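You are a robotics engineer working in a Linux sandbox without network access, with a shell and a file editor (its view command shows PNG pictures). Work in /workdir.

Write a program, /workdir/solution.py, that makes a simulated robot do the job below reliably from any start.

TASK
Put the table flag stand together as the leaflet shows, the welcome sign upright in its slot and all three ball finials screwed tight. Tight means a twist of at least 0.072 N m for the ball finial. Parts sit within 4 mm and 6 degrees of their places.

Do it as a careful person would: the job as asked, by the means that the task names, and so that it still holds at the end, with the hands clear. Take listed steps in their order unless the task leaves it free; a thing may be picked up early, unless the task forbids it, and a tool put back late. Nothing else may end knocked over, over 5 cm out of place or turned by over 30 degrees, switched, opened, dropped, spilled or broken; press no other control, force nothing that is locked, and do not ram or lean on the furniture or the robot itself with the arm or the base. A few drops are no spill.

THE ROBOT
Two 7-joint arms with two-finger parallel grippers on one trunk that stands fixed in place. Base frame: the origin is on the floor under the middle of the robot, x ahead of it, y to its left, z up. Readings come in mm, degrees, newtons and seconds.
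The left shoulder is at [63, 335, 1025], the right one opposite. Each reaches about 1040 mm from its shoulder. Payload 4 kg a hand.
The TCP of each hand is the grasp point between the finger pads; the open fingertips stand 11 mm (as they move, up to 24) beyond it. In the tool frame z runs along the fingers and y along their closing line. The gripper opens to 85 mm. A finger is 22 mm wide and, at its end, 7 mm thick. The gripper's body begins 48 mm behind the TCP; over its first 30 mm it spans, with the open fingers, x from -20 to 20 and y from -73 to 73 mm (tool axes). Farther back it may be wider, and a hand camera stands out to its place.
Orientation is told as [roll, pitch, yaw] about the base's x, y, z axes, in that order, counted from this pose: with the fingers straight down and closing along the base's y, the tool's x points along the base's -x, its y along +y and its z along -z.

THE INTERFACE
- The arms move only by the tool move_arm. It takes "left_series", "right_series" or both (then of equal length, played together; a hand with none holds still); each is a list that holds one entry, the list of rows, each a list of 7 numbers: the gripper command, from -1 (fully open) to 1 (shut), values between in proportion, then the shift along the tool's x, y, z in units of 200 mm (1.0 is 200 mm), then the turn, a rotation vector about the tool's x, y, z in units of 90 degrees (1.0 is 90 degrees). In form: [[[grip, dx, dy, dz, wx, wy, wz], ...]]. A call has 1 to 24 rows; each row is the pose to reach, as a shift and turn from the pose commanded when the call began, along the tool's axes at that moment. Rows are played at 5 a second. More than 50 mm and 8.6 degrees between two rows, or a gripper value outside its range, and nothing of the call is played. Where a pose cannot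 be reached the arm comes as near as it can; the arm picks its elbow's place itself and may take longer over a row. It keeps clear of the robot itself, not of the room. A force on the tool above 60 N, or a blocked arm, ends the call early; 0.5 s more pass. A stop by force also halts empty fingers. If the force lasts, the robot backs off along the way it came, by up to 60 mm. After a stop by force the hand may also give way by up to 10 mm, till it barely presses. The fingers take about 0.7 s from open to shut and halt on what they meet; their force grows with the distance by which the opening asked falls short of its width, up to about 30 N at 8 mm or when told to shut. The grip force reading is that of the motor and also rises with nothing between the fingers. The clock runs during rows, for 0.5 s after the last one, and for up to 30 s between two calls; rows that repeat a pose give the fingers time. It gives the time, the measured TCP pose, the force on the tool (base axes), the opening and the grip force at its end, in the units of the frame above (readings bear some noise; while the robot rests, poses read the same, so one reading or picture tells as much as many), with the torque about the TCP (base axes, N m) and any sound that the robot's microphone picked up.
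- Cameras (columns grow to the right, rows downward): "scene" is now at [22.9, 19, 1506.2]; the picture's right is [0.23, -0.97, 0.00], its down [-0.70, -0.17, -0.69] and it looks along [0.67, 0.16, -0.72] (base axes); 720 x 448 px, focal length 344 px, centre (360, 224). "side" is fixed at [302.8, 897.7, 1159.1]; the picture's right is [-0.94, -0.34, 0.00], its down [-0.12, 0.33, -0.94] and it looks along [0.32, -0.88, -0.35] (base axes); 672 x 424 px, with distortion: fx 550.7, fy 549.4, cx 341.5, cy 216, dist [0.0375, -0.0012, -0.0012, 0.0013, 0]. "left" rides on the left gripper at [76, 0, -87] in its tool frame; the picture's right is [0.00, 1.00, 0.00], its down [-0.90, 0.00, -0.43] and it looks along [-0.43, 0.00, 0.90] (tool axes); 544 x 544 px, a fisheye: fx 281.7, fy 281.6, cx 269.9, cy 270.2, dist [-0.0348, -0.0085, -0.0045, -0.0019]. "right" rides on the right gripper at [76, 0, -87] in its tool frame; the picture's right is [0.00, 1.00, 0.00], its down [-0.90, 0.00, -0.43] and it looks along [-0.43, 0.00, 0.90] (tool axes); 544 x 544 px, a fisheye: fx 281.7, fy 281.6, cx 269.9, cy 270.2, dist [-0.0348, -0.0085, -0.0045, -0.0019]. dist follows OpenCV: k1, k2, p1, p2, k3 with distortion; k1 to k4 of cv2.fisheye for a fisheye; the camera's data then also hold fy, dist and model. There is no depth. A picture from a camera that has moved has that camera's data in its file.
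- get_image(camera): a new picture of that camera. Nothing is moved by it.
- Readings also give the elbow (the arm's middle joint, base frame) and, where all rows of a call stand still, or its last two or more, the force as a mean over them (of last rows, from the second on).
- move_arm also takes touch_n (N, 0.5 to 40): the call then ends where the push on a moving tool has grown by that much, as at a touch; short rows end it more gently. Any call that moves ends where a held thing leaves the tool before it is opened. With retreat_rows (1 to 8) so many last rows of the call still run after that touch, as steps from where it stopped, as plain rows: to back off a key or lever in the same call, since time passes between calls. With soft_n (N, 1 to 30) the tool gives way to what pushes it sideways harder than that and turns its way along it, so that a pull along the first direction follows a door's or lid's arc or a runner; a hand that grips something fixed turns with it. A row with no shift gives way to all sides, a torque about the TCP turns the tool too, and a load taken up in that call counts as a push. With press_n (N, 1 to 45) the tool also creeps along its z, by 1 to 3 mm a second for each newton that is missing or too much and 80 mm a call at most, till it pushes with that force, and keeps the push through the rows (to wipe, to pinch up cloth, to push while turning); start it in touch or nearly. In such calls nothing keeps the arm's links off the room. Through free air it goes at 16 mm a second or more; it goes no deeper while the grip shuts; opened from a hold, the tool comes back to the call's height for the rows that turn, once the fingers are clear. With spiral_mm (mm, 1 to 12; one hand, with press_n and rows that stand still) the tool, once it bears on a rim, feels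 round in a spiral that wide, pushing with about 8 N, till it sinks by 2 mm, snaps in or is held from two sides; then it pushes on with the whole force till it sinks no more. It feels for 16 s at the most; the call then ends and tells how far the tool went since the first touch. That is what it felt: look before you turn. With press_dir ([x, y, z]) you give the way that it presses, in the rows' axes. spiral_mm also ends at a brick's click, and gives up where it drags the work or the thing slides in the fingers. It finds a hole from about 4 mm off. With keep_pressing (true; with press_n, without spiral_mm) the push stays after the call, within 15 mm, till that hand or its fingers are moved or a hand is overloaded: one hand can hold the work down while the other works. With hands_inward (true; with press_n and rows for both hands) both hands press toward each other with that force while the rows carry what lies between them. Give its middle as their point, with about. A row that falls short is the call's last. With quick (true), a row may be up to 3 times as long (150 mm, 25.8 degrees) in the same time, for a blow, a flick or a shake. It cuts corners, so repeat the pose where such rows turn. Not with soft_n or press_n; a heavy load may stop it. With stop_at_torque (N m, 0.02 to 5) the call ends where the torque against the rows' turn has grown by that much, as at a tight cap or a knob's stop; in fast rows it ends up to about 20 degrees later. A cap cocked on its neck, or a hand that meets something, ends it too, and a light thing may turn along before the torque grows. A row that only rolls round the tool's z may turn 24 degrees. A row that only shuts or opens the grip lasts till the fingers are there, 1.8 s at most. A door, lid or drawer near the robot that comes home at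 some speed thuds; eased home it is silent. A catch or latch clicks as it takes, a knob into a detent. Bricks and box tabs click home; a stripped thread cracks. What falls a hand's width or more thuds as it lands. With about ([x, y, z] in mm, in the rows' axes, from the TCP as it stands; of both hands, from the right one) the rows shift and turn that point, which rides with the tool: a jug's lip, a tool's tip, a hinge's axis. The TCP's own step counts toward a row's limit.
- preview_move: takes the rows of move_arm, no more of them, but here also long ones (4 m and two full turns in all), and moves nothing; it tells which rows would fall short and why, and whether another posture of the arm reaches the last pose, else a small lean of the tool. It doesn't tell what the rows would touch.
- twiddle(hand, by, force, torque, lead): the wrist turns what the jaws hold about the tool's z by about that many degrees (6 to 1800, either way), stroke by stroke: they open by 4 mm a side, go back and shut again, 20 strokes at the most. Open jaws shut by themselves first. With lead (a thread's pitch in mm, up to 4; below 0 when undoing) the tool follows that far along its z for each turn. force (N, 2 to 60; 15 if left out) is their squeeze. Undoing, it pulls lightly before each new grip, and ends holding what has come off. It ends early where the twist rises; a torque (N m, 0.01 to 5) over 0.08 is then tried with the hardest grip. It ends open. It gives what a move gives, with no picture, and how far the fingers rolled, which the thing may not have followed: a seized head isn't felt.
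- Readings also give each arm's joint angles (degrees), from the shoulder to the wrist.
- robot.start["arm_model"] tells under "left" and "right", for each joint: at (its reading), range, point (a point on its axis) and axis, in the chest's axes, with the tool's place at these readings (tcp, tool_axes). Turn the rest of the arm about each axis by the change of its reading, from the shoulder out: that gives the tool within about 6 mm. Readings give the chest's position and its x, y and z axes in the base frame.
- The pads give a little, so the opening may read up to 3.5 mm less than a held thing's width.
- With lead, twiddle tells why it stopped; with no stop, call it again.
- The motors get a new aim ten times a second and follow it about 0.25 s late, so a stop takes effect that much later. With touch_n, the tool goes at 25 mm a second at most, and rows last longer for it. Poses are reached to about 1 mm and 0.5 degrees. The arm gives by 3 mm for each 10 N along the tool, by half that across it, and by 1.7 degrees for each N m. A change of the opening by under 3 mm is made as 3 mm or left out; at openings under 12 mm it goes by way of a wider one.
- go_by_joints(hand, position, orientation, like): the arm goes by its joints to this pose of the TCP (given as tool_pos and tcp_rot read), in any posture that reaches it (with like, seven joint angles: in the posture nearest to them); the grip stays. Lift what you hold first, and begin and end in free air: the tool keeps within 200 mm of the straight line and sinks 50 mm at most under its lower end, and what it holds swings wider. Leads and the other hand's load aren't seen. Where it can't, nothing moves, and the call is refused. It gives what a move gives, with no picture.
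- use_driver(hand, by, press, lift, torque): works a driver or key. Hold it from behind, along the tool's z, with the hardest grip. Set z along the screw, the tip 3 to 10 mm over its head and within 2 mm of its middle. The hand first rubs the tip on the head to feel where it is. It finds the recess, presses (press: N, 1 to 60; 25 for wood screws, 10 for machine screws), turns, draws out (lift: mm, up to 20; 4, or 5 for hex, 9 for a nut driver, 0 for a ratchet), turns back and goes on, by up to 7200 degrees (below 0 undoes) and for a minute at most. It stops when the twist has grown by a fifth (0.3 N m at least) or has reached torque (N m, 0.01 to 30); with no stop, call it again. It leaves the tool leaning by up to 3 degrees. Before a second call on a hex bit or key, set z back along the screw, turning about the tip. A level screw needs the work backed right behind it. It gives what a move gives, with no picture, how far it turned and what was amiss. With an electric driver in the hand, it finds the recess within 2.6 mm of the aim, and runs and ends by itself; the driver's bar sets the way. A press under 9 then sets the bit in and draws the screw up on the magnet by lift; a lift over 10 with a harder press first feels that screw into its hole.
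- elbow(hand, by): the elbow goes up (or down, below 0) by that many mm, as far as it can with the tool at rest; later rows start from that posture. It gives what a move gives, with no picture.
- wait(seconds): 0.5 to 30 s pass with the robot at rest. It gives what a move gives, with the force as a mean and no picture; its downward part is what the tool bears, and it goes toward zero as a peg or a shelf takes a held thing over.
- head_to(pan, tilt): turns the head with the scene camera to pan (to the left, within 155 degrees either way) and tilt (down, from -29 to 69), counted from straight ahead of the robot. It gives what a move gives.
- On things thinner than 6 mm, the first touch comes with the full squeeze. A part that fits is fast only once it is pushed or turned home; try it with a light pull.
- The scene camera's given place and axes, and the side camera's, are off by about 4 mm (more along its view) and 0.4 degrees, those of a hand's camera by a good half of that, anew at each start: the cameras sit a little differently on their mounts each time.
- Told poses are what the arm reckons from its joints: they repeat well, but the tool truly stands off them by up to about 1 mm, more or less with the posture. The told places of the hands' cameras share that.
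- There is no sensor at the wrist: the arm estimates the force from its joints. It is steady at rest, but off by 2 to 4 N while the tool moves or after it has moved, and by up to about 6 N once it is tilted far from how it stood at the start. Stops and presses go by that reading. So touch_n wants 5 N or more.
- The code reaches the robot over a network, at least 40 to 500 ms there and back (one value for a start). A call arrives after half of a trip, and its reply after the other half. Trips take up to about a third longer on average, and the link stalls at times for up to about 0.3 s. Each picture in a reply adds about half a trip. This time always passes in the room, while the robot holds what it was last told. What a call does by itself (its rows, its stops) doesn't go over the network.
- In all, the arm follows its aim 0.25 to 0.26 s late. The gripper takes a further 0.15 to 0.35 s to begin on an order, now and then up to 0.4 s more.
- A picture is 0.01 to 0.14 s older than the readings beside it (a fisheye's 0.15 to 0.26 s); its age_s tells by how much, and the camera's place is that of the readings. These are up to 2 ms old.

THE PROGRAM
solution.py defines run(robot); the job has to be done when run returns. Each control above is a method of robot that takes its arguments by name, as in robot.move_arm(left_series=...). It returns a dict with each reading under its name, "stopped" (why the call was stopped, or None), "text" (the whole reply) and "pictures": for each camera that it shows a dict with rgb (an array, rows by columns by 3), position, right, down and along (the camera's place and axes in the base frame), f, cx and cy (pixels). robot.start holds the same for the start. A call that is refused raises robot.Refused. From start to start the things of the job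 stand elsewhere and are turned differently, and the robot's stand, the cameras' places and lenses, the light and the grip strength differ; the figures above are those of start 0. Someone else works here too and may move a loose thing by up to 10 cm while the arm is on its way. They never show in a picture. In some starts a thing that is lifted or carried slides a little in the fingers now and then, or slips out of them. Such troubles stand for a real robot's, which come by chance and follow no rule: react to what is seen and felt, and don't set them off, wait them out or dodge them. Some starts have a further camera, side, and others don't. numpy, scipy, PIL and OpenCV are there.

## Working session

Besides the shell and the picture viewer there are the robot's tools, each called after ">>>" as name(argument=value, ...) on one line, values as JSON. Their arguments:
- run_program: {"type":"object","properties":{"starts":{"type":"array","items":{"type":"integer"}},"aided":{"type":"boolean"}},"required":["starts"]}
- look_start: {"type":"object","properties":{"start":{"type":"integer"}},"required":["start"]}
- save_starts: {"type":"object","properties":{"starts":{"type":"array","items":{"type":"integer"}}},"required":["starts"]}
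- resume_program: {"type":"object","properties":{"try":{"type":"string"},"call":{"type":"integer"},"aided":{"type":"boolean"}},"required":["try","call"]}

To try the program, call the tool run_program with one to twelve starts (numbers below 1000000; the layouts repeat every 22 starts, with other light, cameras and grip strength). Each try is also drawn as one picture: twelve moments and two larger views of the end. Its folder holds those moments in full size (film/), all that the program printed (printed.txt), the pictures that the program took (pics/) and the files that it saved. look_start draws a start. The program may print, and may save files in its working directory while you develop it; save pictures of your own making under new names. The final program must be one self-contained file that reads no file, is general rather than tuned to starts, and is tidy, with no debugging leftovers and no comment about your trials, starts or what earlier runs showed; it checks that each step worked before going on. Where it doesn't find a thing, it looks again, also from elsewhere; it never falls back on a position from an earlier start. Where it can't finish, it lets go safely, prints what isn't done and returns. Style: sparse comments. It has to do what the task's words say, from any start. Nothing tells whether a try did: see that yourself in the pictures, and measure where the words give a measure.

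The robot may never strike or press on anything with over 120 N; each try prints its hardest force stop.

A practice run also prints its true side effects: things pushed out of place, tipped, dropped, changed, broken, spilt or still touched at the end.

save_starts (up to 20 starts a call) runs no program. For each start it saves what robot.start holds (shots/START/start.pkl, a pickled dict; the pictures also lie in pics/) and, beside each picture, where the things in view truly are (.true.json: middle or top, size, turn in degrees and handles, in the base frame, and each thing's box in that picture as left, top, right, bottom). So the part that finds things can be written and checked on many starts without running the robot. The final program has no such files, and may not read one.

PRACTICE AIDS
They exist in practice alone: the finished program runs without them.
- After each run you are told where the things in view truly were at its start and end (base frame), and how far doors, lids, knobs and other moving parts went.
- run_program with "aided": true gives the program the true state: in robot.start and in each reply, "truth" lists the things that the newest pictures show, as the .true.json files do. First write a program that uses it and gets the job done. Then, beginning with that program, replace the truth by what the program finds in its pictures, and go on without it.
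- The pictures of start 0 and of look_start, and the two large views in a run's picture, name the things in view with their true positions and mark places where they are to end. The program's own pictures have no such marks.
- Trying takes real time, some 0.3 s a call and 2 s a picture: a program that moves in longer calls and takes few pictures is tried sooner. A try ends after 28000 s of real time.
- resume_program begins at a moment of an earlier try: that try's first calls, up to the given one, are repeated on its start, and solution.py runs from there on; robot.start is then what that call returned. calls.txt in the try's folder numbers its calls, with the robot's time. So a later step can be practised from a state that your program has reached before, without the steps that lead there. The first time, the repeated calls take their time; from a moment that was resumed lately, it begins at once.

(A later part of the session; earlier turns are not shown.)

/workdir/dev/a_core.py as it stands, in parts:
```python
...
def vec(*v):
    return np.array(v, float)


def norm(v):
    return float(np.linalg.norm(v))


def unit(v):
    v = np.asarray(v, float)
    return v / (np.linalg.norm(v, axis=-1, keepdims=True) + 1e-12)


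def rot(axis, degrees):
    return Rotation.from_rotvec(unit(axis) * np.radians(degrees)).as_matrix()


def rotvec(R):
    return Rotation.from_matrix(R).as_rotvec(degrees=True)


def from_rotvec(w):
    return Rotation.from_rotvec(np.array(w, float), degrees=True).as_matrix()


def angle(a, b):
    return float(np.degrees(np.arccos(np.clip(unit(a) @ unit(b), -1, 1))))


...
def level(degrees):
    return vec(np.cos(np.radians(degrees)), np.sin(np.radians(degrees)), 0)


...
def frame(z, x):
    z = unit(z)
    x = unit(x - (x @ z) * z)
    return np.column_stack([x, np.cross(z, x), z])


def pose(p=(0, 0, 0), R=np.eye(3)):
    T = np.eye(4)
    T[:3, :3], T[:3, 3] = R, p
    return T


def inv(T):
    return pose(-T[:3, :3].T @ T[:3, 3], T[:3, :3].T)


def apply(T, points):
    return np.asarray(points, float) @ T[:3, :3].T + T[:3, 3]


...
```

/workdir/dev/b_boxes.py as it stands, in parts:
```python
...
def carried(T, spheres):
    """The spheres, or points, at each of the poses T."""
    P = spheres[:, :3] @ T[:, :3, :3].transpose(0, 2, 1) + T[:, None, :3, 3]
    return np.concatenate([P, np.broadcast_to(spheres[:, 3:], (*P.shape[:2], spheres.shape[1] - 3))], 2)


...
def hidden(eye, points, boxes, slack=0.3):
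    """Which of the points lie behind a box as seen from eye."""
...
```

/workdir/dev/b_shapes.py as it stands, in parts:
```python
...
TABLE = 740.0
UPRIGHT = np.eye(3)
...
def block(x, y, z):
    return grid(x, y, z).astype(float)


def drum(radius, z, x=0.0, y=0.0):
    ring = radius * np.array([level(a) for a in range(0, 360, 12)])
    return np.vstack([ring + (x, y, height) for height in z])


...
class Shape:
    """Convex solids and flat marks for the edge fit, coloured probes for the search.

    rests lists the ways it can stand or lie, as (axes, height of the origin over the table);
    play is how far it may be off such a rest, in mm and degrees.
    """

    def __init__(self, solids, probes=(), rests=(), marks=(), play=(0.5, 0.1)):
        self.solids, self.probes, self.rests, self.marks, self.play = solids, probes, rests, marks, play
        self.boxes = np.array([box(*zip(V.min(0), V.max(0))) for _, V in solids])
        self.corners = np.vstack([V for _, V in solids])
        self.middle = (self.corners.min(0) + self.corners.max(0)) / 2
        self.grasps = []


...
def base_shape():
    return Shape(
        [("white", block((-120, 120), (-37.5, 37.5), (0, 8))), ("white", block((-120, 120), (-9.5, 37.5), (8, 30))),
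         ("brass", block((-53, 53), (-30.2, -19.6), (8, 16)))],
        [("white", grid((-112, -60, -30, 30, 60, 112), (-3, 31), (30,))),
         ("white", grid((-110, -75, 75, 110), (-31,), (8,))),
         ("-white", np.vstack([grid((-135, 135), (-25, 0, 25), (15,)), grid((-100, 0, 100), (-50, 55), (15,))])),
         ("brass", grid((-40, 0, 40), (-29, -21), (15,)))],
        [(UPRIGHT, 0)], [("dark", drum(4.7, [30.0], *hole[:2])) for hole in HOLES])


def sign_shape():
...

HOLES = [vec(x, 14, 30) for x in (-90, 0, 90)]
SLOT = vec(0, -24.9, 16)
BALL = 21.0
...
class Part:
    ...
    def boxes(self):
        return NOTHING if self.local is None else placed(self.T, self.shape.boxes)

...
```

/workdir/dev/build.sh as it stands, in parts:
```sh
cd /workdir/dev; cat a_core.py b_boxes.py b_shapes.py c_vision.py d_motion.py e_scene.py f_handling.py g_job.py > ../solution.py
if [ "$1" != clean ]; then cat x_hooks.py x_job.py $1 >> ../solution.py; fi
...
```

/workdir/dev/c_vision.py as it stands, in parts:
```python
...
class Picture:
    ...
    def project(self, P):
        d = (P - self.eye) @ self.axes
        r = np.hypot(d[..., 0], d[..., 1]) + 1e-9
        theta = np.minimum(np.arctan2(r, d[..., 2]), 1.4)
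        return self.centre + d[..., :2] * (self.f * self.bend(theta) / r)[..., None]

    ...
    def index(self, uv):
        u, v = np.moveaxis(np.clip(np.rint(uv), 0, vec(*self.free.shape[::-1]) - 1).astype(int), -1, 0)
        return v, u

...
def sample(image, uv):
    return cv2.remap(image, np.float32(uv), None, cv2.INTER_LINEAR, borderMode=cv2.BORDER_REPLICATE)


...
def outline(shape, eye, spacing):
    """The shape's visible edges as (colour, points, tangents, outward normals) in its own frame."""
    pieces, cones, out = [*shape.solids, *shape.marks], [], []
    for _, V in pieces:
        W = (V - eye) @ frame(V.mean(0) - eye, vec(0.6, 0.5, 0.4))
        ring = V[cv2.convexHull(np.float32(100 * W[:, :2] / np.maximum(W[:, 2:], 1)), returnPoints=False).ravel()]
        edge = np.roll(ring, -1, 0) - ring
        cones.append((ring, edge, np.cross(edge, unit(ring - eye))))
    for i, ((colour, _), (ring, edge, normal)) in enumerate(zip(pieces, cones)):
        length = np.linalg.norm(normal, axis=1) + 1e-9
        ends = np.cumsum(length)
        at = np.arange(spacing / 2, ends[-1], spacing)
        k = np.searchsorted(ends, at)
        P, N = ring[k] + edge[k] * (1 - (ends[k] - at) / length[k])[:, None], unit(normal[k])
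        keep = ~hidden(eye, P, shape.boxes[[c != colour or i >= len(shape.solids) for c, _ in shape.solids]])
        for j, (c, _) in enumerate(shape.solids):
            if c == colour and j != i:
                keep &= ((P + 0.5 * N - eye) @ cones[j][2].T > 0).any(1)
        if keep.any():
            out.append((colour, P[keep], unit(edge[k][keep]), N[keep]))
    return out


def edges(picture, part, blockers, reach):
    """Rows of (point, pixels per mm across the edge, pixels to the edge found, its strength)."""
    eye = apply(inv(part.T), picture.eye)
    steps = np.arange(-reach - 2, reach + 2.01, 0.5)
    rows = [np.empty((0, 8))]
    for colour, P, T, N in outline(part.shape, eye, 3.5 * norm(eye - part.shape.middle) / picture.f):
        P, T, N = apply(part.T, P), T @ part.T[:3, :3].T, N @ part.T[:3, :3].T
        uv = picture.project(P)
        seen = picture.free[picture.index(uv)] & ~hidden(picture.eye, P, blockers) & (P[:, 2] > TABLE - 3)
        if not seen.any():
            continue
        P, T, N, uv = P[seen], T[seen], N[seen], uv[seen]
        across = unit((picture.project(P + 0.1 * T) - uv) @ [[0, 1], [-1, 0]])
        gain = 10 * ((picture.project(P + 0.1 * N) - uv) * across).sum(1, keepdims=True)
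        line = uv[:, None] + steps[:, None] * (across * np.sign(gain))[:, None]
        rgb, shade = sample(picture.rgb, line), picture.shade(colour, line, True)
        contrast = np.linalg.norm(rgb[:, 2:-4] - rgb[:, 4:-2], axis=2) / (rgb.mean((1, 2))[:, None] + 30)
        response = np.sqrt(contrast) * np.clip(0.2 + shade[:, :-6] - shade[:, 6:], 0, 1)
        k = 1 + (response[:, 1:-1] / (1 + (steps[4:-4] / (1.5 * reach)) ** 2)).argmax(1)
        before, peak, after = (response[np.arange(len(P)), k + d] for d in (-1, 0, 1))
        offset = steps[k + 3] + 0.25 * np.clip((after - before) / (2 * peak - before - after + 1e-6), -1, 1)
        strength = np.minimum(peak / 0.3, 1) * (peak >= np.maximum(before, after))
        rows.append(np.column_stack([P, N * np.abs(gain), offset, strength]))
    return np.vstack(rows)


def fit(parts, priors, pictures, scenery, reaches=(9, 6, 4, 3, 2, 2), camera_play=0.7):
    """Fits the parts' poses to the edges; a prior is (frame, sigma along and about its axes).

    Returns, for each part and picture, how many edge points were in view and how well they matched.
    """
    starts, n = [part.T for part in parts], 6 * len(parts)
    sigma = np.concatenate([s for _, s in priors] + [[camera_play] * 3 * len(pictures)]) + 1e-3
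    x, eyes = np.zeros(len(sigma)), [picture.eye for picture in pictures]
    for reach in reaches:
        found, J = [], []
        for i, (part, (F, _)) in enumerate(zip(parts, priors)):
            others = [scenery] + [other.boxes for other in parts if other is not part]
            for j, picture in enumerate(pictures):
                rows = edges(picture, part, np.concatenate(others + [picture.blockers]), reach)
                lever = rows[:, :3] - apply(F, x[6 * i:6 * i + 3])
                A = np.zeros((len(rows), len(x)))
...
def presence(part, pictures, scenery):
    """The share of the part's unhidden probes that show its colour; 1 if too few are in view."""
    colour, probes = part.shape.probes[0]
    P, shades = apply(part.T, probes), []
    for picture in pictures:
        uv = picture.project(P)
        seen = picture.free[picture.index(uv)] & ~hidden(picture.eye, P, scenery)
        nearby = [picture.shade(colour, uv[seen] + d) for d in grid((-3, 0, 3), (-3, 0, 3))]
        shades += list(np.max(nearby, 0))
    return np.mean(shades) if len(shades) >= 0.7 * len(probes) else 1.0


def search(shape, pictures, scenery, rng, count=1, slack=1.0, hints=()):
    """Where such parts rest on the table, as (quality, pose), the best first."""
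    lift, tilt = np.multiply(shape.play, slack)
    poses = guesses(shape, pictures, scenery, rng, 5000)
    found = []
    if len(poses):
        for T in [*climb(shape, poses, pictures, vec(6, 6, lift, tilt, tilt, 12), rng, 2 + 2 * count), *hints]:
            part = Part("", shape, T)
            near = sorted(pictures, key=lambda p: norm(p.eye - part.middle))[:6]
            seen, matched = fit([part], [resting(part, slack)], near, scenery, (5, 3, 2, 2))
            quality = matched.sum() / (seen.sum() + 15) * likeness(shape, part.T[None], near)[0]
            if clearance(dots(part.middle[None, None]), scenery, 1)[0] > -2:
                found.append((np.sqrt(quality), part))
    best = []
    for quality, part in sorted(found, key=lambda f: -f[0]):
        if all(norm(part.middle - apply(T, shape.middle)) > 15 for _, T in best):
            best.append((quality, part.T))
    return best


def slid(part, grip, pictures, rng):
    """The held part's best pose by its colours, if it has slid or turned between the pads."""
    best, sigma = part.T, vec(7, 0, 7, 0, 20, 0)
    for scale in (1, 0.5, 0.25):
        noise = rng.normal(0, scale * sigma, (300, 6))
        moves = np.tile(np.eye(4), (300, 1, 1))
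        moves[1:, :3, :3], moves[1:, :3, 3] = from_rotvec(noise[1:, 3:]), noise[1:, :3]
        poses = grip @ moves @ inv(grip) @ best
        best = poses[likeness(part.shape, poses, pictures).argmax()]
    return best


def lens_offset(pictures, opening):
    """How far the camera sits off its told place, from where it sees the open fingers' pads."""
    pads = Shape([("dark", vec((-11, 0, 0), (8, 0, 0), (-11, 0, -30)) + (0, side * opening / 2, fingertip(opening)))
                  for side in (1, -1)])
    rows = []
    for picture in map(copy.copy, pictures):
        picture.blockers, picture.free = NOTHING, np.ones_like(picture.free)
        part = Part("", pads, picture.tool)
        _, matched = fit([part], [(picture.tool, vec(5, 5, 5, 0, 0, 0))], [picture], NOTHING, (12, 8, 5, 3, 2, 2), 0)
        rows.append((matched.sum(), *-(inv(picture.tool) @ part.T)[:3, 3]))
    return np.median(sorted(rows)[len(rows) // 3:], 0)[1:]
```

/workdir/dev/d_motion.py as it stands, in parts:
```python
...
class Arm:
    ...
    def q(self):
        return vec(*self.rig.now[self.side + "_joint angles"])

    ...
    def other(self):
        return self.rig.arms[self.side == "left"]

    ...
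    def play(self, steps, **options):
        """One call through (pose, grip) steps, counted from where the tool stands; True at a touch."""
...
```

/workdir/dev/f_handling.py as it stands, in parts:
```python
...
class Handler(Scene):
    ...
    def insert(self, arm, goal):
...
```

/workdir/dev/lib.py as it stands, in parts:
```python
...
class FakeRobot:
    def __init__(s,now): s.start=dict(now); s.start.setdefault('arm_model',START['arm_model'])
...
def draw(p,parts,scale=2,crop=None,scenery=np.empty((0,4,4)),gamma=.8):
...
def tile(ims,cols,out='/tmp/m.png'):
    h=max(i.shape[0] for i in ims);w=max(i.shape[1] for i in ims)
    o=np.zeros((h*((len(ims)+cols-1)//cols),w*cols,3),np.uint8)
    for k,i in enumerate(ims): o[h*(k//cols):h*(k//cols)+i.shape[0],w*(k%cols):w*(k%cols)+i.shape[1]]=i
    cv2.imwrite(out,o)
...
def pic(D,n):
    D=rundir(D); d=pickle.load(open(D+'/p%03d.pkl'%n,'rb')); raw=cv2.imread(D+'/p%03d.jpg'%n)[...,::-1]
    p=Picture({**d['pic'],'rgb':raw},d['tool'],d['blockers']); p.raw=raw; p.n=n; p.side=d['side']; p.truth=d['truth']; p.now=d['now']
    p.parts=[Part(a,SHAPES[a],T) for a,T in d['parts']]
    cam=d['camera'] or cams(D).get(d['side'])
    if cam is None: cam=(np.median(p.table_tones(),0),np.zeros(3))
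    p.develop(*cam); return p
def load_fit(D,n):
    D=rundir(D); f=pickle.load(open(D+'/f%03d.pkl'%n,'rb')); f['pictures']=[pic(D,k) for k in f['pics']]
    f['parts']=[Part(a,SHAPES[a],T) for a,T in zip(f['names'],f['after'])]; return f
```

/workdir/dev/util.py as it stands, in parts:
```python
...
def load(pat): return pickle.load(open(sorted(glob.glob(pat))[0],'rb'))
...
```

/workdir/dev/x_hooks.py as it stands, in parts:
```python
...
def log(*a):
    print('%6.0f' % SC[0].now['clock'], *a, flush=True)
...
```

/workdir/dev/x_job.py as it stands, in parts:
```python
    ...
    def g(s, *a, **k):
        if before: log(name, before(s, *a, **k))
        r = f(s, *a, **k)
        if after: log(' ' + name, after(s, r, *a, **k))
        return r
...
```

View /tmp/m.png

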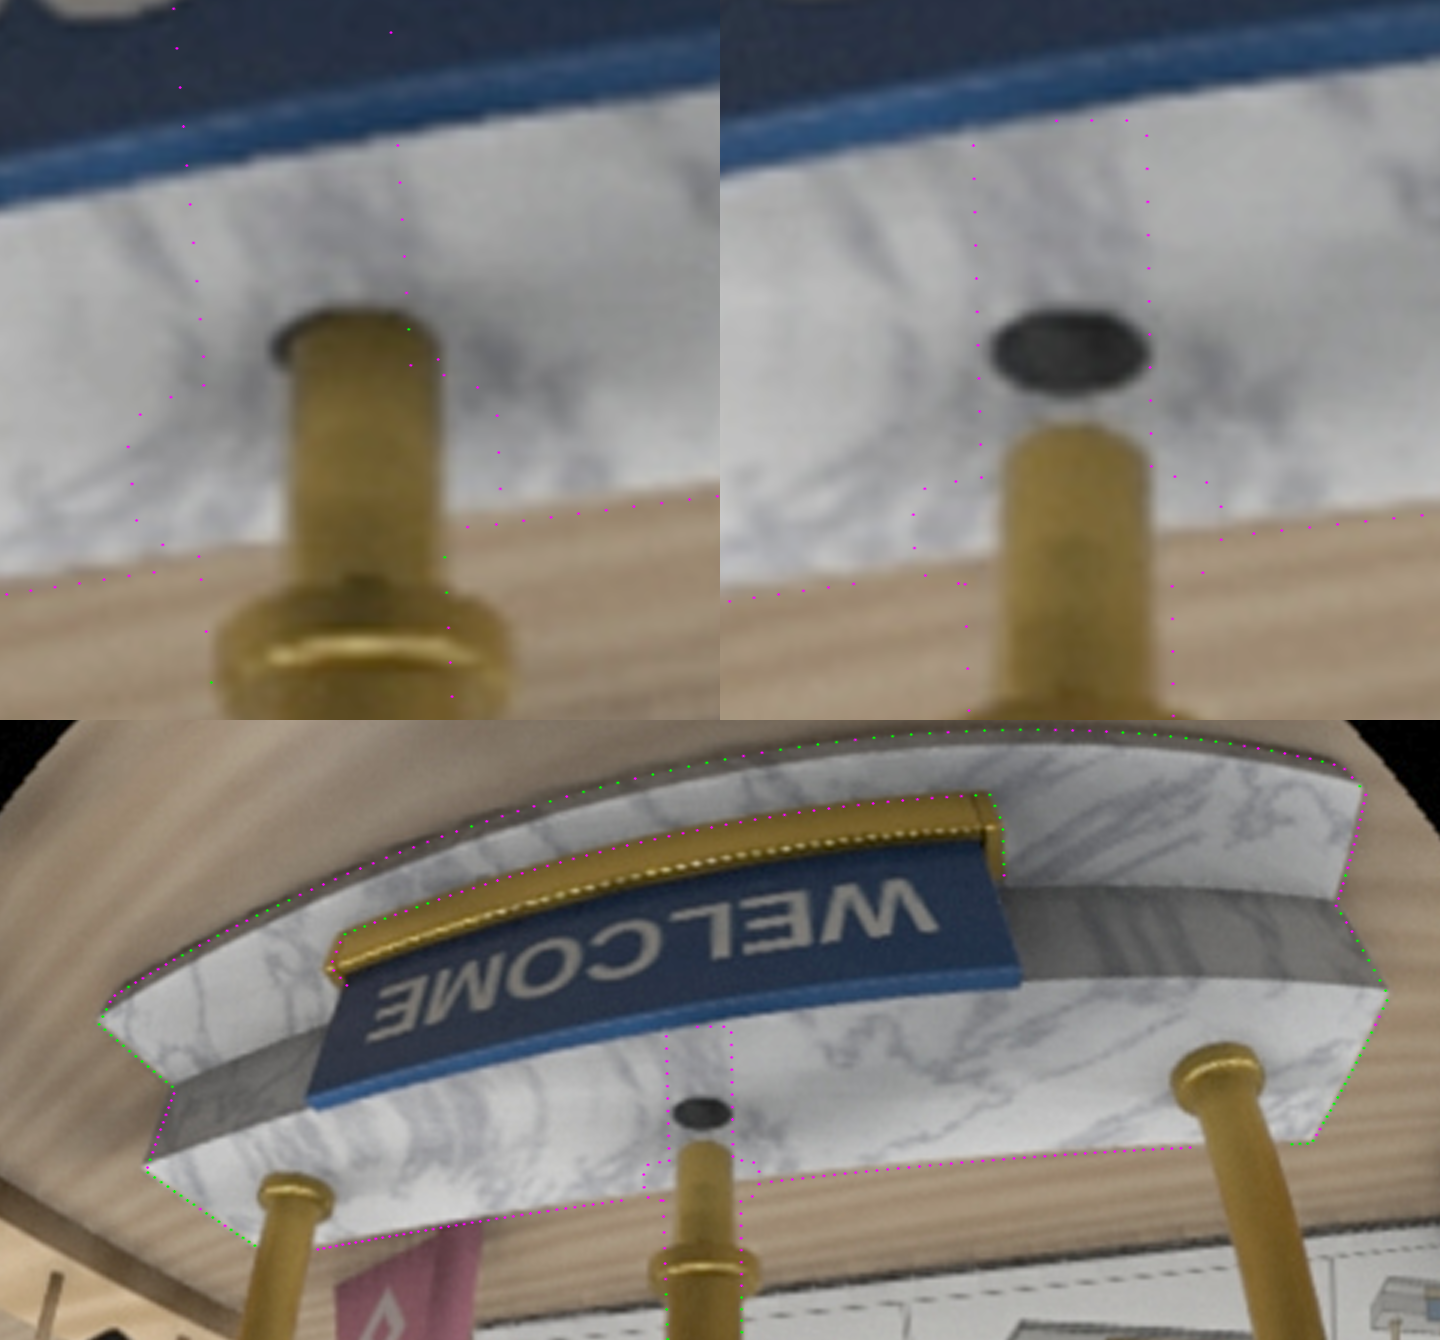

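```bash
cd /workdir/dev && cat tdims.py && python - <<'E'
import json
d=json.load(open('/workdir/shots/0/pics/000_scene.true.json')) if __import__('os').path.exists('/workdir/shots/0/pics/000_scene.true.json') else None
import glob; print(glob.glob('/workdir/shots/0/**/*',recursive=True)[:12])
for t in (d if isinstance(d,list) else d.get('things',d)) if d else []: print(t)
E
```

```text
from lib import *
def base(p):
    return Shape([("white",block((-p['L'],p['L']),(-p['W'],p['W']),(0,p['h1']))),("white",block((-p['L'],p['L']),(p['ys'],p['W']),(p['h1'],30))),
      ("brass",block((-p['sl'],p['sl']),(p['s0'],p['s1']),(p['h1'],p['h2'])))],marks=[("dark",drum(p['r'],[30.],x,p['hy'])) for x in (-p['hx'],0,p['hx'])])
def finial(p):
    return Shape([("brass",drum(p['r0'],(0,p['z0']))),("brass",drum(p['r1'],(p['z0'],p['z1']))),("brass",ball(p['rb'],p['zb']))])
def mast(p):
    steps=[(5,0,21),(p['rc'],21,p['zc']),(p['r1'],p['zc'],p['z1']),(p['r2'],p['z1'],p['z2']),(p['r3'],p['z2'],172)]
    return Shape([("brass",drum(r,z)) for r,*z in steps])
def flag(p,colour):
    mark='blue' if colour=='white' else 'white'
    halves=[np.array([(x,y,s*z) for x,z in ((6,0),(p['notch'],0),(p['tail'],p['ph']),(6,p['ph'])) for y in (-p['t'],p['t'])]) for s in (1,-1)]
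    return Shape([(colour,drum(p['r'],(-p['h'],p['h'])))]+[(colour,h) for h in halves],marks=[(c,diamond(*size,y)+(p['dx']-36,0,0)) for c,size in ((mark,(p['a'],p['b'])),('-'+mark,(p['c'],p['d']))) for y in (-p['t']-.05,p['t']+.05)],play=(5,10))
def sign(p): return Shape([("blue",block((-p['L'],p['L']),(-p['t'],p['t']),(8,36)))],play=(1,1))
kind=sys.argv[1]
P={'base':dict(L=120,W=37.5,h1=7,ys=-9.5,sl=53,s0=-29,s1=-19,h2=17,r=5.25,hy=14.5,hx=90),'finial':dict(r0=6.5,z0=9,r1=8.2,z1=14,rb=9,zb=21),
   'mast':dict(rc=9,zc=24,r1=6,z1=109,r2=3.5,z2=163,r3=2.5),'flag':dict(notch=66,tail=78,ph=27.5,t=.6,r=7,h=27.5,dx=36,a=14.5,b=16.5,c=7,d=8),'sign':dict(L=50,t=2)}[kind]
inst=[]
for D in RUNS:
    found=pickle.load(open(D+'/found.pkl','rb')); ps=load_run(D,'')
    for n,T in found:
        if {'base':'stand base','mast':'tall mast','sign':'welcome sign'}.get(kind,kind) not in n or 'holder' in n or (kind=='flag' and 'base' in n): continue
        mk=(lambda p,c=n.split()[0]: flag(p,c)) if kind=='flag' else globals()[kind]
        part=Part(n,mk(P),T); 
        if min(norm(part.middle-t['centre']) for t in ps[-1].truth if t['name']==n)>8: continue
        near=[p for p in sorted(ps,key=lambda p:norm(p.eye-part.middle))[:4] if norm(p.eye-part.middle)<300]
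        if near: inst.append((mk,part,near))
    for p in ps:
        if not any(p in i[2] for i in inst): p.maps=p.tones=p.rgb=None
inst=inst[::max(1,len(inst)//13)]
def score(P,keep=False):
    tot=0
    for mk,part,near in inst:
        q=Part('',mk(P),part.T.copy())
        pr=resting(q,3) if kind!='base' else resting(q)
        seen,m=fit([q],[pr],near,NOTHING,(5,3,2) if keep else (2,),1)
        if keep: part.T=q.T
        tot+=m.sum()/(seen.sum()+1)
    return tot/len(inst)
print(len(inst),score(P,True))
for rnd in range(2):
    for k in P:
        ds=np.linspace(-1.5,1.5,7)/(1+rnd)*(.3 if k=='t' else 1); sc=np.array([score({**P,k:P[k]+d}) for d in ds])
        c=np.polyfit(ds,sc,2); d=np.clip(-c[1]/2/c[0],ds[0],ds[-1]) if c[0]<0 else ds[sc.argmax()]
        P[k]=round(float(P[k]+d),2)
    print(kind,P,score(P,True),flush=True)
['/workdir/shots/0/start.pkl', '/workdir/shots/0/pics', '/workdir/shots/0/pics/000_scene.png', '/workdir/shots/0/pics/000_left.json', '/workdir/shots/0/pics/000_left.png', '/workdir/shots/0/pics/000_side.true.json', '/workdir/shots/0/pics/000_scene.json', '/workdir/shots/0/pics/000_scene.true.json', '/workdir/shots/0/pics/000_right.true.json', '/workdir/shots/0/pics/000_right.png', '/workdir/shots/0/pics/000_left.true.json', '/workdir/shots/0/pics/000_side.json']
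{'name': 'flag stand base', 'centre': [752.0, 181.0, 755.0], 'size': [240.0, 75.0, 30.0], 'yaw': -94.0, 'tilt': 0, 'foot_top_z': [740.0, 770.0], 'box': [322, 199, 404, 238]}
{'name': 'short mast', 'centre': [585.0, 360.0, 816.0], 'size': [18.0, 18.0, 137.0], 'yaw': 0.0, 'tilt': 0, 'foot_top_z': [747.0, 884.0], 'box': [280, 215, 291, 247]}
{'name': 'pink flag', 'centre': [557.0, 260.0, 767.0], 'size': [85.0, 14.0, 55.0], 'yaw': 175.0, 'tilt': 0, 'foot_top_z': [740.0, 795.0], 'box': [311, 242, 326, 278]}
{'name': 'tall mast', 'centre': [725.0, 360.0, 833.0], 'size': [18.0, 18.0, 172.0], 'yaw': 0.0, 'tilt': 0, 'foot_top_z': [747.0, 919.0], 'box': [298, 172, 308, 213]}
{'name': 'red flag', 'centre': [637.0, -78.0, 755.0], 'size': [85.0, 14.0, 55.0], 'yaw': 66.0, 'tilt': 90, 'foot_top_z': [748.0, 762.0], 'box': [428, 250, 465, 279]}
{'name': 'short mast', 'centre': [655.0, 360.0, 816.0], 'size': [18.0, 18.0, 137.0], 'yaw': 0.0, 'tilt': 0, 'foot_top_z': [747.0, 884.0], 'box': [290, 198, 299, 230]}
{'name': 'white flag', 'centre': [782.0, 5.0, 767.0], 'size': [85.0, 14.0, 55.0], 'yaw': -96.0, 'tilt': 90, 'foot_top_z': [737.0, 796.0], 'box': [407, 212, 433, 228]}
{'name': 'welcome sign', 'centre': [628.0, 130.0, 766.0], 'size': [100.0, 4.0, 36.0], 'yaw': -122.0, 'tilt': 0, 'foot_top_z': [748.0, 784.0], 'box': [358, 235, 385, 263]}
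{'name': 'ball finial', 'centre': [532.0, 214.0, 749.0], 'size': [18.0, 18.0, 30.0], 'yaw': -94.0, 'tilt': 88, 'foot_top_z': [739.0, 758.0], 'box': [327, 270, 338, 278]}
{'name': 'ball finial', 'centre': [636.0, 435.0, 749.0], 'size': [18.0, 18.0, 30.0], 'yaw': -5.0, 'tilt': 88, 'foot_top_z': [739.0, 758.0], 'box': [267, 227, 276, 236]}
{'name': 'ball finial', 'centre': [544.0, 155.0, 749.0], 'size': [18.0, 18.0, 30.0], 'yaw': -127.0, 'tilt': 88, 'foot_top_z': [739.0, 758.0], 'box': [350, 270, 360, 281]}
{'name': 'mast holder', 'centre': [655.0, 360.0, 754.0], 'size': [70.0, 200.0, 28.0], 'yaw': -90.0, 'tilt': 0, 'foot_top_z': [740.0, 768.0], 'box': [272, 203, 319, 262]}
{'name': 'flag holder', 'centre': [694.0, -45.0, 761.0], 'size': [105.0, 200.0, 42.0], 'yaw': -96.0, 'tilt': 0, 'foot_top_z': [740.0, 782.0], 'box': [409, 220, 459, 281]}
{'name': 'sign holder', 'centre': [628.0, 130.0, 748.0], 'size': [120.0, 36.0, 16.0], 'yaw': -122.0, 'tilt': 0, 'foot_top_z': [740.0, 756.0], 'box': [352, 240, 391, 271]}
```

```bash
cd /workdir/dev && cat > /tmp/z.py <<'E'
import sys; sys.path.insert(0,'/workdir/dev')
from lib import *
from scipy.optimize import least_squares
def model(d):
    L,W0,W1,h1,ys,h2,sl,s0,s1,hs,hy,r=d
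    segs=[((-L,-W0,h1),(L,-W0,h1)),((-L,ys,h1),(L,ys,h1)),((-L,ys,h2),(L,ys,h2)),((-L,W1,h2),(L,W1,h2))]
    for s in (1,-1):
        segs+=[((s*L,-W0,h1),(s*L,ys,h1)),((s*L,ys,h1),(s*L,ys,h2)),((s*L,ys,h2),(s*L,W1,h2)),((s*sl,s0,h1),(s*sl,s0,hs))]
    segs+=[((-sl,s0,h1),(sl,s0,h1))]
    P=[];T=[];I=[]
    for i,(a,b) in enumerate(segs):
        a,b=vec(*a),vec(*b); n=60 if i<4 else 30 if i==12 else 10
        for t in np.linspace(.1 if n==10 else .02,.9 if n==10 else .98,n): P.append(a+t*(b-a)); T.append(unit(b-a)); I.append(i)
    for x in (-90,0,90):
        for a in range(0,360,15): P.append(vec(x,hy,h2)+r*level(a)); T.append(level(a+90)); I.append(13)
    return np.array(P),np.array(T),np.array(I)
d0=vec(120,37.5,37.5,8,-9.5,30,53,-30.2,-19.6,16,14,4.7)
def meas(p,Tb,d,reach,blk):
    P,T,I=model(d); P=apply(Tb,P); T=T@Tb[:3,:3].T; uv=p.project(P)
    ac=unit((p.project(P+.1*T)-uv)@[[0,1],[-1,0]]); st=np.arange(-reach-1,reach+1.01,.25)
    rgb=np.log(sample(p.rgb,uv[:,None]+st[:,None]*ac[:,None])+10); g=np.linalg.norm(rgb[:,4:]-rgb[:,:-4],axis=2); k=g.argmax(1)
    ok=(g.max(1)>.08)&(k>0)&(k<g.shape[1]-1)&p.free[p.index(uv)]&~hidden(p.eye,P,blk,1.5)
    return ok,uv+st[k+2][:,None]*ac,ac,I
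ps=[pic('024',n) for n in (21,22,24,26,32,33,34,43,54,59)]
Ts=[p.parts[1].T for p in ps]
for free in ('pose','dims','dims+f'):
  d=d0.copy(); TT=[T.copy() for T in Ts]; fs=0
  for reach in (5,3,2):
    M=[]
    for p,T in zip(ps,TT):
        p.parts[1].T=T; M.append(meas(p,T,d,reach,np.concatenate([p.blockers]+[q.boxes for q in p.parts])))
    def res(x,show=False):
        dd=d+x[:12]*(free!='pose'); out=[(dd-d0)*[30,1,1,1,1,30,1,1,1,1,1,1]*.3,x[12:13]*.01]; P=model(dd)[0]
        for i,(p,T,(ok,tg,ac,I)) in enumerate(zip(ps,TT,M)):
            v=x[13+6*i:19+6*i]; uv=p.project(apply(T@pose(v[:3],from_rotvec(v[3:])),P))
            uv=p.centre+(uv-p.centre)*(1+x[12]/100*(free=='dims+f'))
            out+=[((uv-tg)*ac).sum(1)[ok],.02*v]
        return np.concatenate(out)
    s=least_squares(res,np.zeros(13+6*len(ps)),loss='cauchy',f_scale=.5,max_nfev=15); x=s.x
    d=d+x[:12]*(free!='pose'); TT=[T@pose(x[13+6*i:16+6*i],from_rotvec(x[16+6*i:19+6*i])) for i,T in enumerate(TT)]
  print(free,s.cost,len(s.fun),np.median(abs(s.fun)),d,x[12])
  if free!='dims+f':
    for p,T in zip(ps,TT): print('  ',p.n,p.side,apply(T,(0,0,15))-[t for t in ps[0].truth if 'base' in t['name']][0]['centre'],rotvec(rot(Z,95)@T[:3,:3]))
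E
python /tmp/z.py
```

```text
pose 255.0136933056369 2730 0.3349024208777575 [120.   37.5  37.5   8.   -9.5  30.   53.  -30.2 -19.6  16.   14.    4.7] 0.0
   21 left [ 1.58  1.27 -0.47] [ 0.58 -0.18 -0.18]
   22 right [ 1.06  0.86 -0.65] [ 1.81 -0.11 -0.38]
   24 left [ 1.32  1.41 -0.26] [ 0.57  0.05 -0.12]
   26 left [ 1.51  1.01 -0.69] [ 1.14 -0.19 -0.09]
   32 left [ 2.27 -0.13  0.87] [ 0.46 -0.1  -0.08]
   33 right [-0.39  1.87 -0.29] [-0.41  0.07 -0.34]
   34 right [-0.32  1.78 -0.18] [-0.13  0.07 -0.32]
   43 left [ 2.92 -0.31  0.5 ] [-0.13 -0.28 -0.59]
   54 left [ 2.12 -0.26  0.68] [ 0.34 -0.06 -0.14]
   59 left [ 1.9  -0.27  0.86] [ 0.47 -0.04 -0.13]
dims 194.85022175369312 2703 0.26241757889624523 [119.96  38.09  37.25   8.1   -9.58  30.    53.27 -29.52 -19.6   15.64  14.27   4.71] 1.1517682190068764e-17
   21 left [ 1.68  1.05 -0.41] [ 1.51  0.09 -0.04]
   22 right [ 1.34  0.81 -0.54] [ 1.71 -0.04 -0.28]
   24 left [ 1.32  1.15 -0.08] [1.3  0.4  0.07]
   26 left [ 1.81  0.83 -0.71] [ 2.53  0.08 -0.03]
   32 left [ 2.57 -0.12  0.84] [ 0.35 -0.2  -0.17]
   33 right [-0.17  1.7  -0.22] [-0.4   0.07 -0.34]
   34 right [-0.06  1.61 -0.03] [-0.01  0.12 -0.34]
   43 left [ 2.63 -0.43  0.64] [ 0.17 -0.04 -0.22]
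   54 left [ 2.36 -0.33  0.62] [ 0.26 -0.06 -0.12]
   59 left [ 2.17 -0.36  0.8 ] [ 0.32 -0.04 -0.11]
dims+f 201.4867755401952 2738 0.2938112696784926 [119.99  38.12  37.28   8.04  -9.58  30.    53.38 -29.56 -19.6   16.07  14.29   4.72] 0.33878442029969913
```

```bash
cd /workdir/dev && grep -n -A32 "pick red" ../runs/024*/printed.txt | cut -c1-260 | head -60; grep -n "pick white" -A3 ../runs/024*/printed.txt | cut -c1-200 | head -8
```

```text
140:  1307 pick red flag left w2 lean 29 [ 631.9 -200.6  797.6]
141-  1328  close_in left open 1.1 off [ 0.2  0.5 -0.8] F [1.1, 0.4, -0.1] | f63 p171 red fl 64/91 d[ 0.3 -1.8  0. ] err [ 0.4 -2.5 -0.5] yaw -60/-60 tilt 1/0
142-  1331  fit_load f65 p172 red fl 30/79 d[ 0.7 -1.1  0.8] err [  0.7  -1.2 -19. ] yaw -60/-60 tilt 2/0
143-  1338  carry True seat 12 lean 31
144-  1363  fit_load f67 p173,174,175 tall m 26/53 36/64 33/79 d[-0.8 -1.1 -0.1] err [-0.6  1.3 -0.1] yaw 100/42 tilt 1/0; red fl 21/52 52/76 70/117 d[0.4 0.6 2.4] err [-0.5  1.  -1.2] yaw -81/-80 tilt 1/2
145-  1364  carry False seat 12 lean 30
146-  1367  fit_load f69 p176,177 tall m 29/56 41/79 d[ 0.3 -0.9 -0.1] err [ 0.   0.3 -0. ] yaw 100/42 tilt 1/0; red fl 36/52 82/114 d[ 1.3 -0.6  2.2] err [ 1.3 -0.1 -0.8] yaw -77/-79 tilt 0/1
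147-  1368  carry False seat 14 lean 29
148-  1371  fit_load f71 p178,179 tall m 31/58 35/80 d[0.1 0.1 0. ] err [ 0.1  0.4 -0.1] yaw 100/42 tilt 1/0; red fl 37/52 79/103 d[ 0.6 -0.3  2.8] err [ 1.4 -0.2 -1.2] yaw -65/-68 tilt 1/0
149-  1374   ! move_arm {'stopped': "stopped in row 5 (left hand): the force on the tool changed by as much as was asked; the commanded pose now lies on the row's line, as fa
150-  1376   ! move_arm {'stopped': "stopped in row 3 (left hand): the force on the tool changed by as much as was asked; the commanded pose now lies on the row's line, as fa
151-  1379  fit_load f73 p180,181 tall m 31/57 36/74 d[ 0.3  0.3 -0. ] err [ 0.3  0.6 -0.4] yaw 100/42 tilt 1/0; red fl 32/51 70/101 d[ 0.6 -1.2  0.4] err [ 1.5  0.5 -1.1] yaw -65/-68 tilt 1/1
152-  1379  offset [ 0.2 54.6  0.4]
153-  1379  offset [ 0.2 54.6  0.4]
154-  1382  carry False seat 14 lean 29
155-  1384  fit_load f75 p182,183 tall m 33/57 41/81 d[ 0.3 -0.1 -0.2] err [ 0.6  0.6 -0.7] yaw 100/42 tilt 1/0; red fl 41/51 78/103 d[-0.   0.2  2.8] err [ 1.9  0.4 -0.4] yaw -65/-68 tilt 1/0
156-  1390  fit_load f77 p184,185 tall m 38/58 38/70 d[-0.1 -0.1 -0.1] err [ 0.6  0.5 -0.7] yaw 100/42 tilt 1/0; red fl 39/50 75/100 d[ 0.4 -0.2  2.1] err [ 2.2  0.4 -0.9] yaw -65/-68 tilt 2/1
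157-  1390  offset [ 0.2 47.4  0.4]
158-  1400  offset [1.2 0.1 0.2]
159-  1400  confirm f78 p186,187 tall m 27/46 22/49 d[ 0.2 -0.3  0.1] err [ 0.7  0.3 -0.6] yaw 100/42 tilt 2/0; red fl 43/77 74/112 d[-1.4 -0.2 -0.2] err [-0.2  0.3 -1.1] yaw -68/-68 tilt 2/1
160-  1426  inspect f79 p188,189 tall m 4/22 20/39 d[-0.8  1.8 -0.1] err [-0.2  2.2 -0.8] yaw 100/42 tilt 0/0; red fl 76/122 93/128 d[-0.3 -0.3  2. ] err [-0.5  0.   0.9] yaw -68/-68 tilt 1/1
161-  1441  inspect f80 p190 tall m 57/86 d[ 2.1 -1.7 -0.1] err [ 2.   0.5 -0.9] yaw 100/42 tilt 1/0; red fl 162/190 d[ 1.7  0.2 -1.3] err [ 1.2  0.2 -0.4] yaw -67/-68 tilt 1/1
162-  1446  close_in left open 11.2 off [ 0.5  0.3 -0.3] F [1.2, 0.4, -1.0] | f80 p190 tall m 57/86 d[ 2.1 -1.7 -0.1] err [ 2.   0.5 -0.9] yaw 100/42 tilt 1/0; red fl 162/190 d[ 1.7  0.2 -1.3] err [ 1.2  0.2 -0.4] yaw -67/-68 tilt 1/1
163-  1447  inspect f81 p191 tall m 35/48 d[0.9 0.5 0.4] err [ 2.9 -0.  -0.5] yaw 100/42 tilt 2/0; red fl 227/268 d[-0.2  1.2 -0.4] err [ 1.  -0.6 -0.8] yaw -68/-68 tilt 1/1
164-  1447 turn_mast left -27
165-  1451  inspect f82 p192 tall m 41/76 d[ 0.3 -1.1  0.2] err [ 3.2 -1.1 -0.3] yaw 73/15 tilt 2/0; red fl 226/267 d[-0.3 -1.5 -0.4] err [ 1.7 -0.4 -0.7] yaw -95/-95 tilt 1/1
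166-  1473  inspect f83 p193,194 tall m 2/15 24/44 d[-2.7  1.5 -0.1] err [ 0.5  0.4 -0.4] yaw 73/15 tilt 0/0; red fl 86/129 99/129 d[-1.2  0.2  0.2] err [ 0.6  0.8 -0.5] yaw -95/-95 tilt 2/2
167-  1495 examine white flag True p196 [561.7   7.4 769. ] err [0.7 0.4 2. ] yaw -6/-6 tilt 0/0
168-  1495 pick white flag left w2 lean 30 [541.5   9.4 799.8]
169-Could not put the white flag on: the white flag has moved
170-  1508 recover 
171-  1508 survey 
172-  1608 examine white flag True p211 [560.9   7.2 768.9] err [-0.1  0.2  1.9] yaw -6/-6 tilt 0/0
106:   705 pick white flag left w2 lean 30 [541.4   9.6 799.5]
107-Could not put the white flag on: the white flag has moved
108-   720 recover 
109-   720 survey 
--
113:   856 pick white flag left w2 lean 30 [541.6   9.9 799.1]
114-Could not put the white flag on: the white flag has moved
115-   871 recover 
```

```bash
cd /workdir/dev && python - <<'E'
import re
s=open('b_shapes.py').read()
s=s.replace('''    def __init__(self, solids, probes=(), rests=(), marks=(), play=(0.5, 0.1)):
        self.solids, self.probes, self.rests, self.marks, self.play = solids, probes, rests, marks, play
''','''    def __init__(self, solids, probes=(), rests=(), marks=(), play=(0.5, 0.1), floor=-np.inf):
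        self.solids, self.probes, self.rests, self.marks = solids, probes, rests, marks
        self.play, self.floor = play, floor
''')
s=s.replace('''    play is how far it may be off such a rest, in mm and degrees.
''','''    play is how far it may be off such a rest, in mm and degrees. Edges under floor lie in shadow.
''')
s=s.replace('''         ("brass", block((-53, 53), (-30.2, -19.6), (8, 16)))],''','''         ("brass", block((-53.2, 53.2), (-29.8, -19.6), (8, 16)))],''')
s=s.replace('''        [(UPRIGHT, 0)], [("dark", drum(4.7, [30.0], *hole[:2])) for hole in HOLES])''','''        [(UPRIGHT, 0)],
        [("crease", block((-120, 120), y, (z,))) for y, z in (((-37.8, -9.5), 8), ((-9.5, 37.4), 30))]
        + [("dark", drum(4.7, [30.0], *hole[:2])) for hole in HOLES], floor=1)''')
s=s.replace("HOLES = [vec(x, 14, 30)","HOLES = [vec(x, 14.1, 30)").replace("SLOT = vec(0, -24.9, 16)","SLOT = vec(0, -24.7, 16)")
open('b_shapes.py','w').write(s)
s=open('c_vision.py').read()
s=s.replace('''        keep = ~hidden(eye, P, shape.boxes[[c != colour or i >= len(shape.solids) for c, _ in shape.solids]])
''','''        keep = ~hidden(eye, P, shape.boxes[[c != colour or i >= len(shape.solids) for c, _ in shape.solids]])
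        keep &= P[:, 2] > shape.floor
''')
s=s.replace('''        rgb, shade = sample(picture.rgb, line), picture.shade(colour, line, True)
        contrast = np.linalg.norm(rgb[:, 2:-4] - rgb[:, 4:-2], axis=2) / (rgb.mean((1, 2))[:, None] + 30)
        response = np.sqrt(contrast) * np.clip(0.2 + shade[:, :-6] - shade[:, 6:], 0, 1)
''','''        rgb, gate = sample(picture.rgb, line), 0.6
        if colour != "crease":
            shade = picture.shade(colour, line, True)
            gate = np.clip(0.3 + shade[:, :-6] - shade[:, 6:], 0, 1)
        contrast = np.linalg.norm(rgb[:, 2:-4] - rgb[:, 4:-2], axis=2) / (rgb.mean((1, 2))[:, None] + 30)
        response = np.sqrt(contrast) * gate
''')
s=s.replace('''reaches=(9, 6, 4, 3, 2, 2), camera_play=0.7):
    """Fits the parts' poses to the edges; a prior is (frame, sigma along and about its axes).

''','''reaches=(9, 6, 4, 3, 2, 2), play=(0.2, 1.5)):
    """Fits the parts' poses to the edges; a prior is (frame, sigma along and about its axes).

    play is how far the first picture's camera, and each other one, may be off its place.
''')
s=s.replace('''    sigma = np.concatenate([s for _, s in priors] + [[camera_play] * 3 * len(pictures)]) + 1e-3
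''','''    sigma = np.concatenate([s for _, s in priors] + [[play[j > 0]] * 3 for j in range(len(pictures))]) + 1e-3
''')
s=s.replace("near, scenery, (5, 3, 2, 2))","near, scenery, (5, 3, 2, 2), (0.8, 0.8))")
s=s.replace("NOTHING, (12, 8, 5, 3, 2, 2), 0)","NOTHING, (12, 8, 5, 3, 2, 2))")
a=s.index("def slid("); b=s.index("def lens_offset")
s=s[:a]+'''def realigned(part, prior, pictures, scenery, rng):
    """The pose, well beyond the prior's range if need be, whose outline best follows its colour's border."""
    (F, sigma), best, rims = prior, np.zeros(6), []
    for picture in pictures:
        eye = apply(inv(part.T), picture.eye)
        pixel = norm(eye - part.shape.middle) / picture.f
        for colour, P, _, N in outline(part.shape, eye, 5 * pixel):
            seen = ~hidden(picture.eye, apply(part.T, P), np.concatenate([scenery, picture.blockers]))
            if colour != "crease":
                rims.append((picture, colour, P[seen], pixel * N[seen]))
    for scale, width in ((2.5, 4), (1.2, 3), (0.6, 2), (0.3, 1.5)):
        x = np.vstack([best, best + rng.normal(0, scale, (400, 6))])
        moves = np.tile(np.eye(4), (len(x), 1, 1))
        moves[:, :3, 3], moves[:, :3, :3] = x[:, :3] * sigma[:3], from_rotvec(x[:, 3:] * sigma[3:])
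        poses, score = F @ moves @ inv(F) @ part.T, -0.1 * (x ** 2).sum(1)
        for picture, colour, P, N in rims:
            inner, outer = (picture.project(carried(poses, P + side * width * N)) for side in (-1, 1))
            step = picture.shade(colour, inner) - picture.shade(colour, outer)
            score += (step * picture.free[picture.index(inner)]).sum(1)
        best = x[score.argmax()]
    return poses[score.argmax()]


def track(parts, priors, pictures, scenery, rng):
    """Fits the parts from where they are believed to be and from realigned poses, and keeps the better."""
    before, results = [part.local for part in parts], []
    for wide in (False, True):
        for part, local, prior in zip(parts, before, priors):
            part.local = local
            if wide:
                others = np.concatenate([scenery] + [other.boxes for other in parts if other is not part])
                part.T = realigned(part, prior, pictures, others, rng)
        seen, matched = fit(parts, priors, pictures, scenery, (4, 3, 2, 2, 2) if wide else (7, 5, 4, 3, 2, 2))
        results.append((matched.sum() - 0.15 * seen.sum() - 5 * wide, [part.local for part in parts], seen, matched))
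    _, best, seen, matched = max(results, key=lambda result: result[0])
    for part, local in zip(parts, best):
        part.local = local
    return seen, matched


'''+s[b:]
s=s.replace('''    colour, probes = part.shape.probes[0]
    P, shades = apply(part.T, probes), []
''','''    colour, probes = next(group for group in part.shape.probes if group[0] == part.shape.solids[0][0])
    P, shades = apply(part.T, probes), []
''')
open('c_vision.py','w').write(s)
E
cat > /tmp/z.py <<'E'
import sys; sys.path.insert(0,'/workdir/dev')
from lib import *
ims=[]; rng=np.random.default_rng(0)
for n in map(int,sys.argv[1:]):
    f=load_fit('024',n); ps=f['pictures']; parts=f['parts']
    for q,T in zip(parts,f['before']): q.T=T
    pr=f['priors']
    if parts[0].name=='base':
        b=parts[0]; b.T=pose((*b.T[:2,3],TABLE),frame(Z,b.T[:3,0])); pr[0]=(b.T,vec(3,3,1.2,.25,.25,1.5))
    t0=time.time(); seen,m=track(parts,pr,ps,f['scenery'],rng)
    print(n,'%.1fs'%(time.time()-t0),seen.tolist(),m.round().tolist())
    tr=ps[0].truth+ps[-1].truth
    for q in parts: print('   ',q.name,min([q.middle-t['centre'] for t in tr if q.name in t['name']],key=norm),angle(q.T[:3,2],Z))
    print('   foot in host',apply(inv(parts[0].T),parts[-1].T[:3,3]))
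    ims+=[draw(p,parts,3,(parts[-1].T[:3,3],66),f['scenery']) for p in ps]
tile(ims,4)
E
python /tmp/z.py 12 20 28 30 32
```

```text
12 0.4s [[545, 371, 373], [104, 64, 64]] [[397.0, 241.0, 238.0], [49.0, 24.0, 27.0]]
    base [ 2.38 -0.01  0.73] 0.19648268168447774
    short mast [ 3.28 -1.06  0.68] 2.2432106595807983
   foot in host [-90.81  11.1   37.81]
20 0.4s [[494, 201, 214], [107, 41, 78]] [[329.0, 121.0, 116.0], [51.0, 19.0, 29.0]]
    base [ 2.54 -0.43  0.45] 0.04985784510448017
    short mast [ 1.91 -1.03 -0.21] 1.632315958954145
   foot in host [89.02 11.44 38.84]
28 0.4s [[627, 209, 207], [84, 72, 55]] [[456.0, 138.0, 79.0], [42.0, 25.0, 19.0]]
    base [ 2.26 -0.32  0.55] 0.1262644914378673
    tall mast [ 2.75 -1.36  1.  ] 3.0754346399024866
   foot in host [-0.16 12.   39.6 ]
30 0.3s [[609, 194], [77, 55]] [[480.0, 77.0], [45.0, 30.0]]
    base [ 2.36 -0.27  0.4 ] 0.07016978586631763
    tall mast [ 0.93 -0.94  0.68] 1.6208387146578314
   foot in host [-0.93 14.74 29.31]
32 0.3s [[607, 205], [87, 49]] [[470.0, 83.0], [46.0, 27.0]]
    base [2.18 0.02 0.65] 0.12368677789446406
    tall mast [ 0.86 -0.31  1.22] 0.8574843086072123
   foot in host [ 0.4  16.61 37.57]
```

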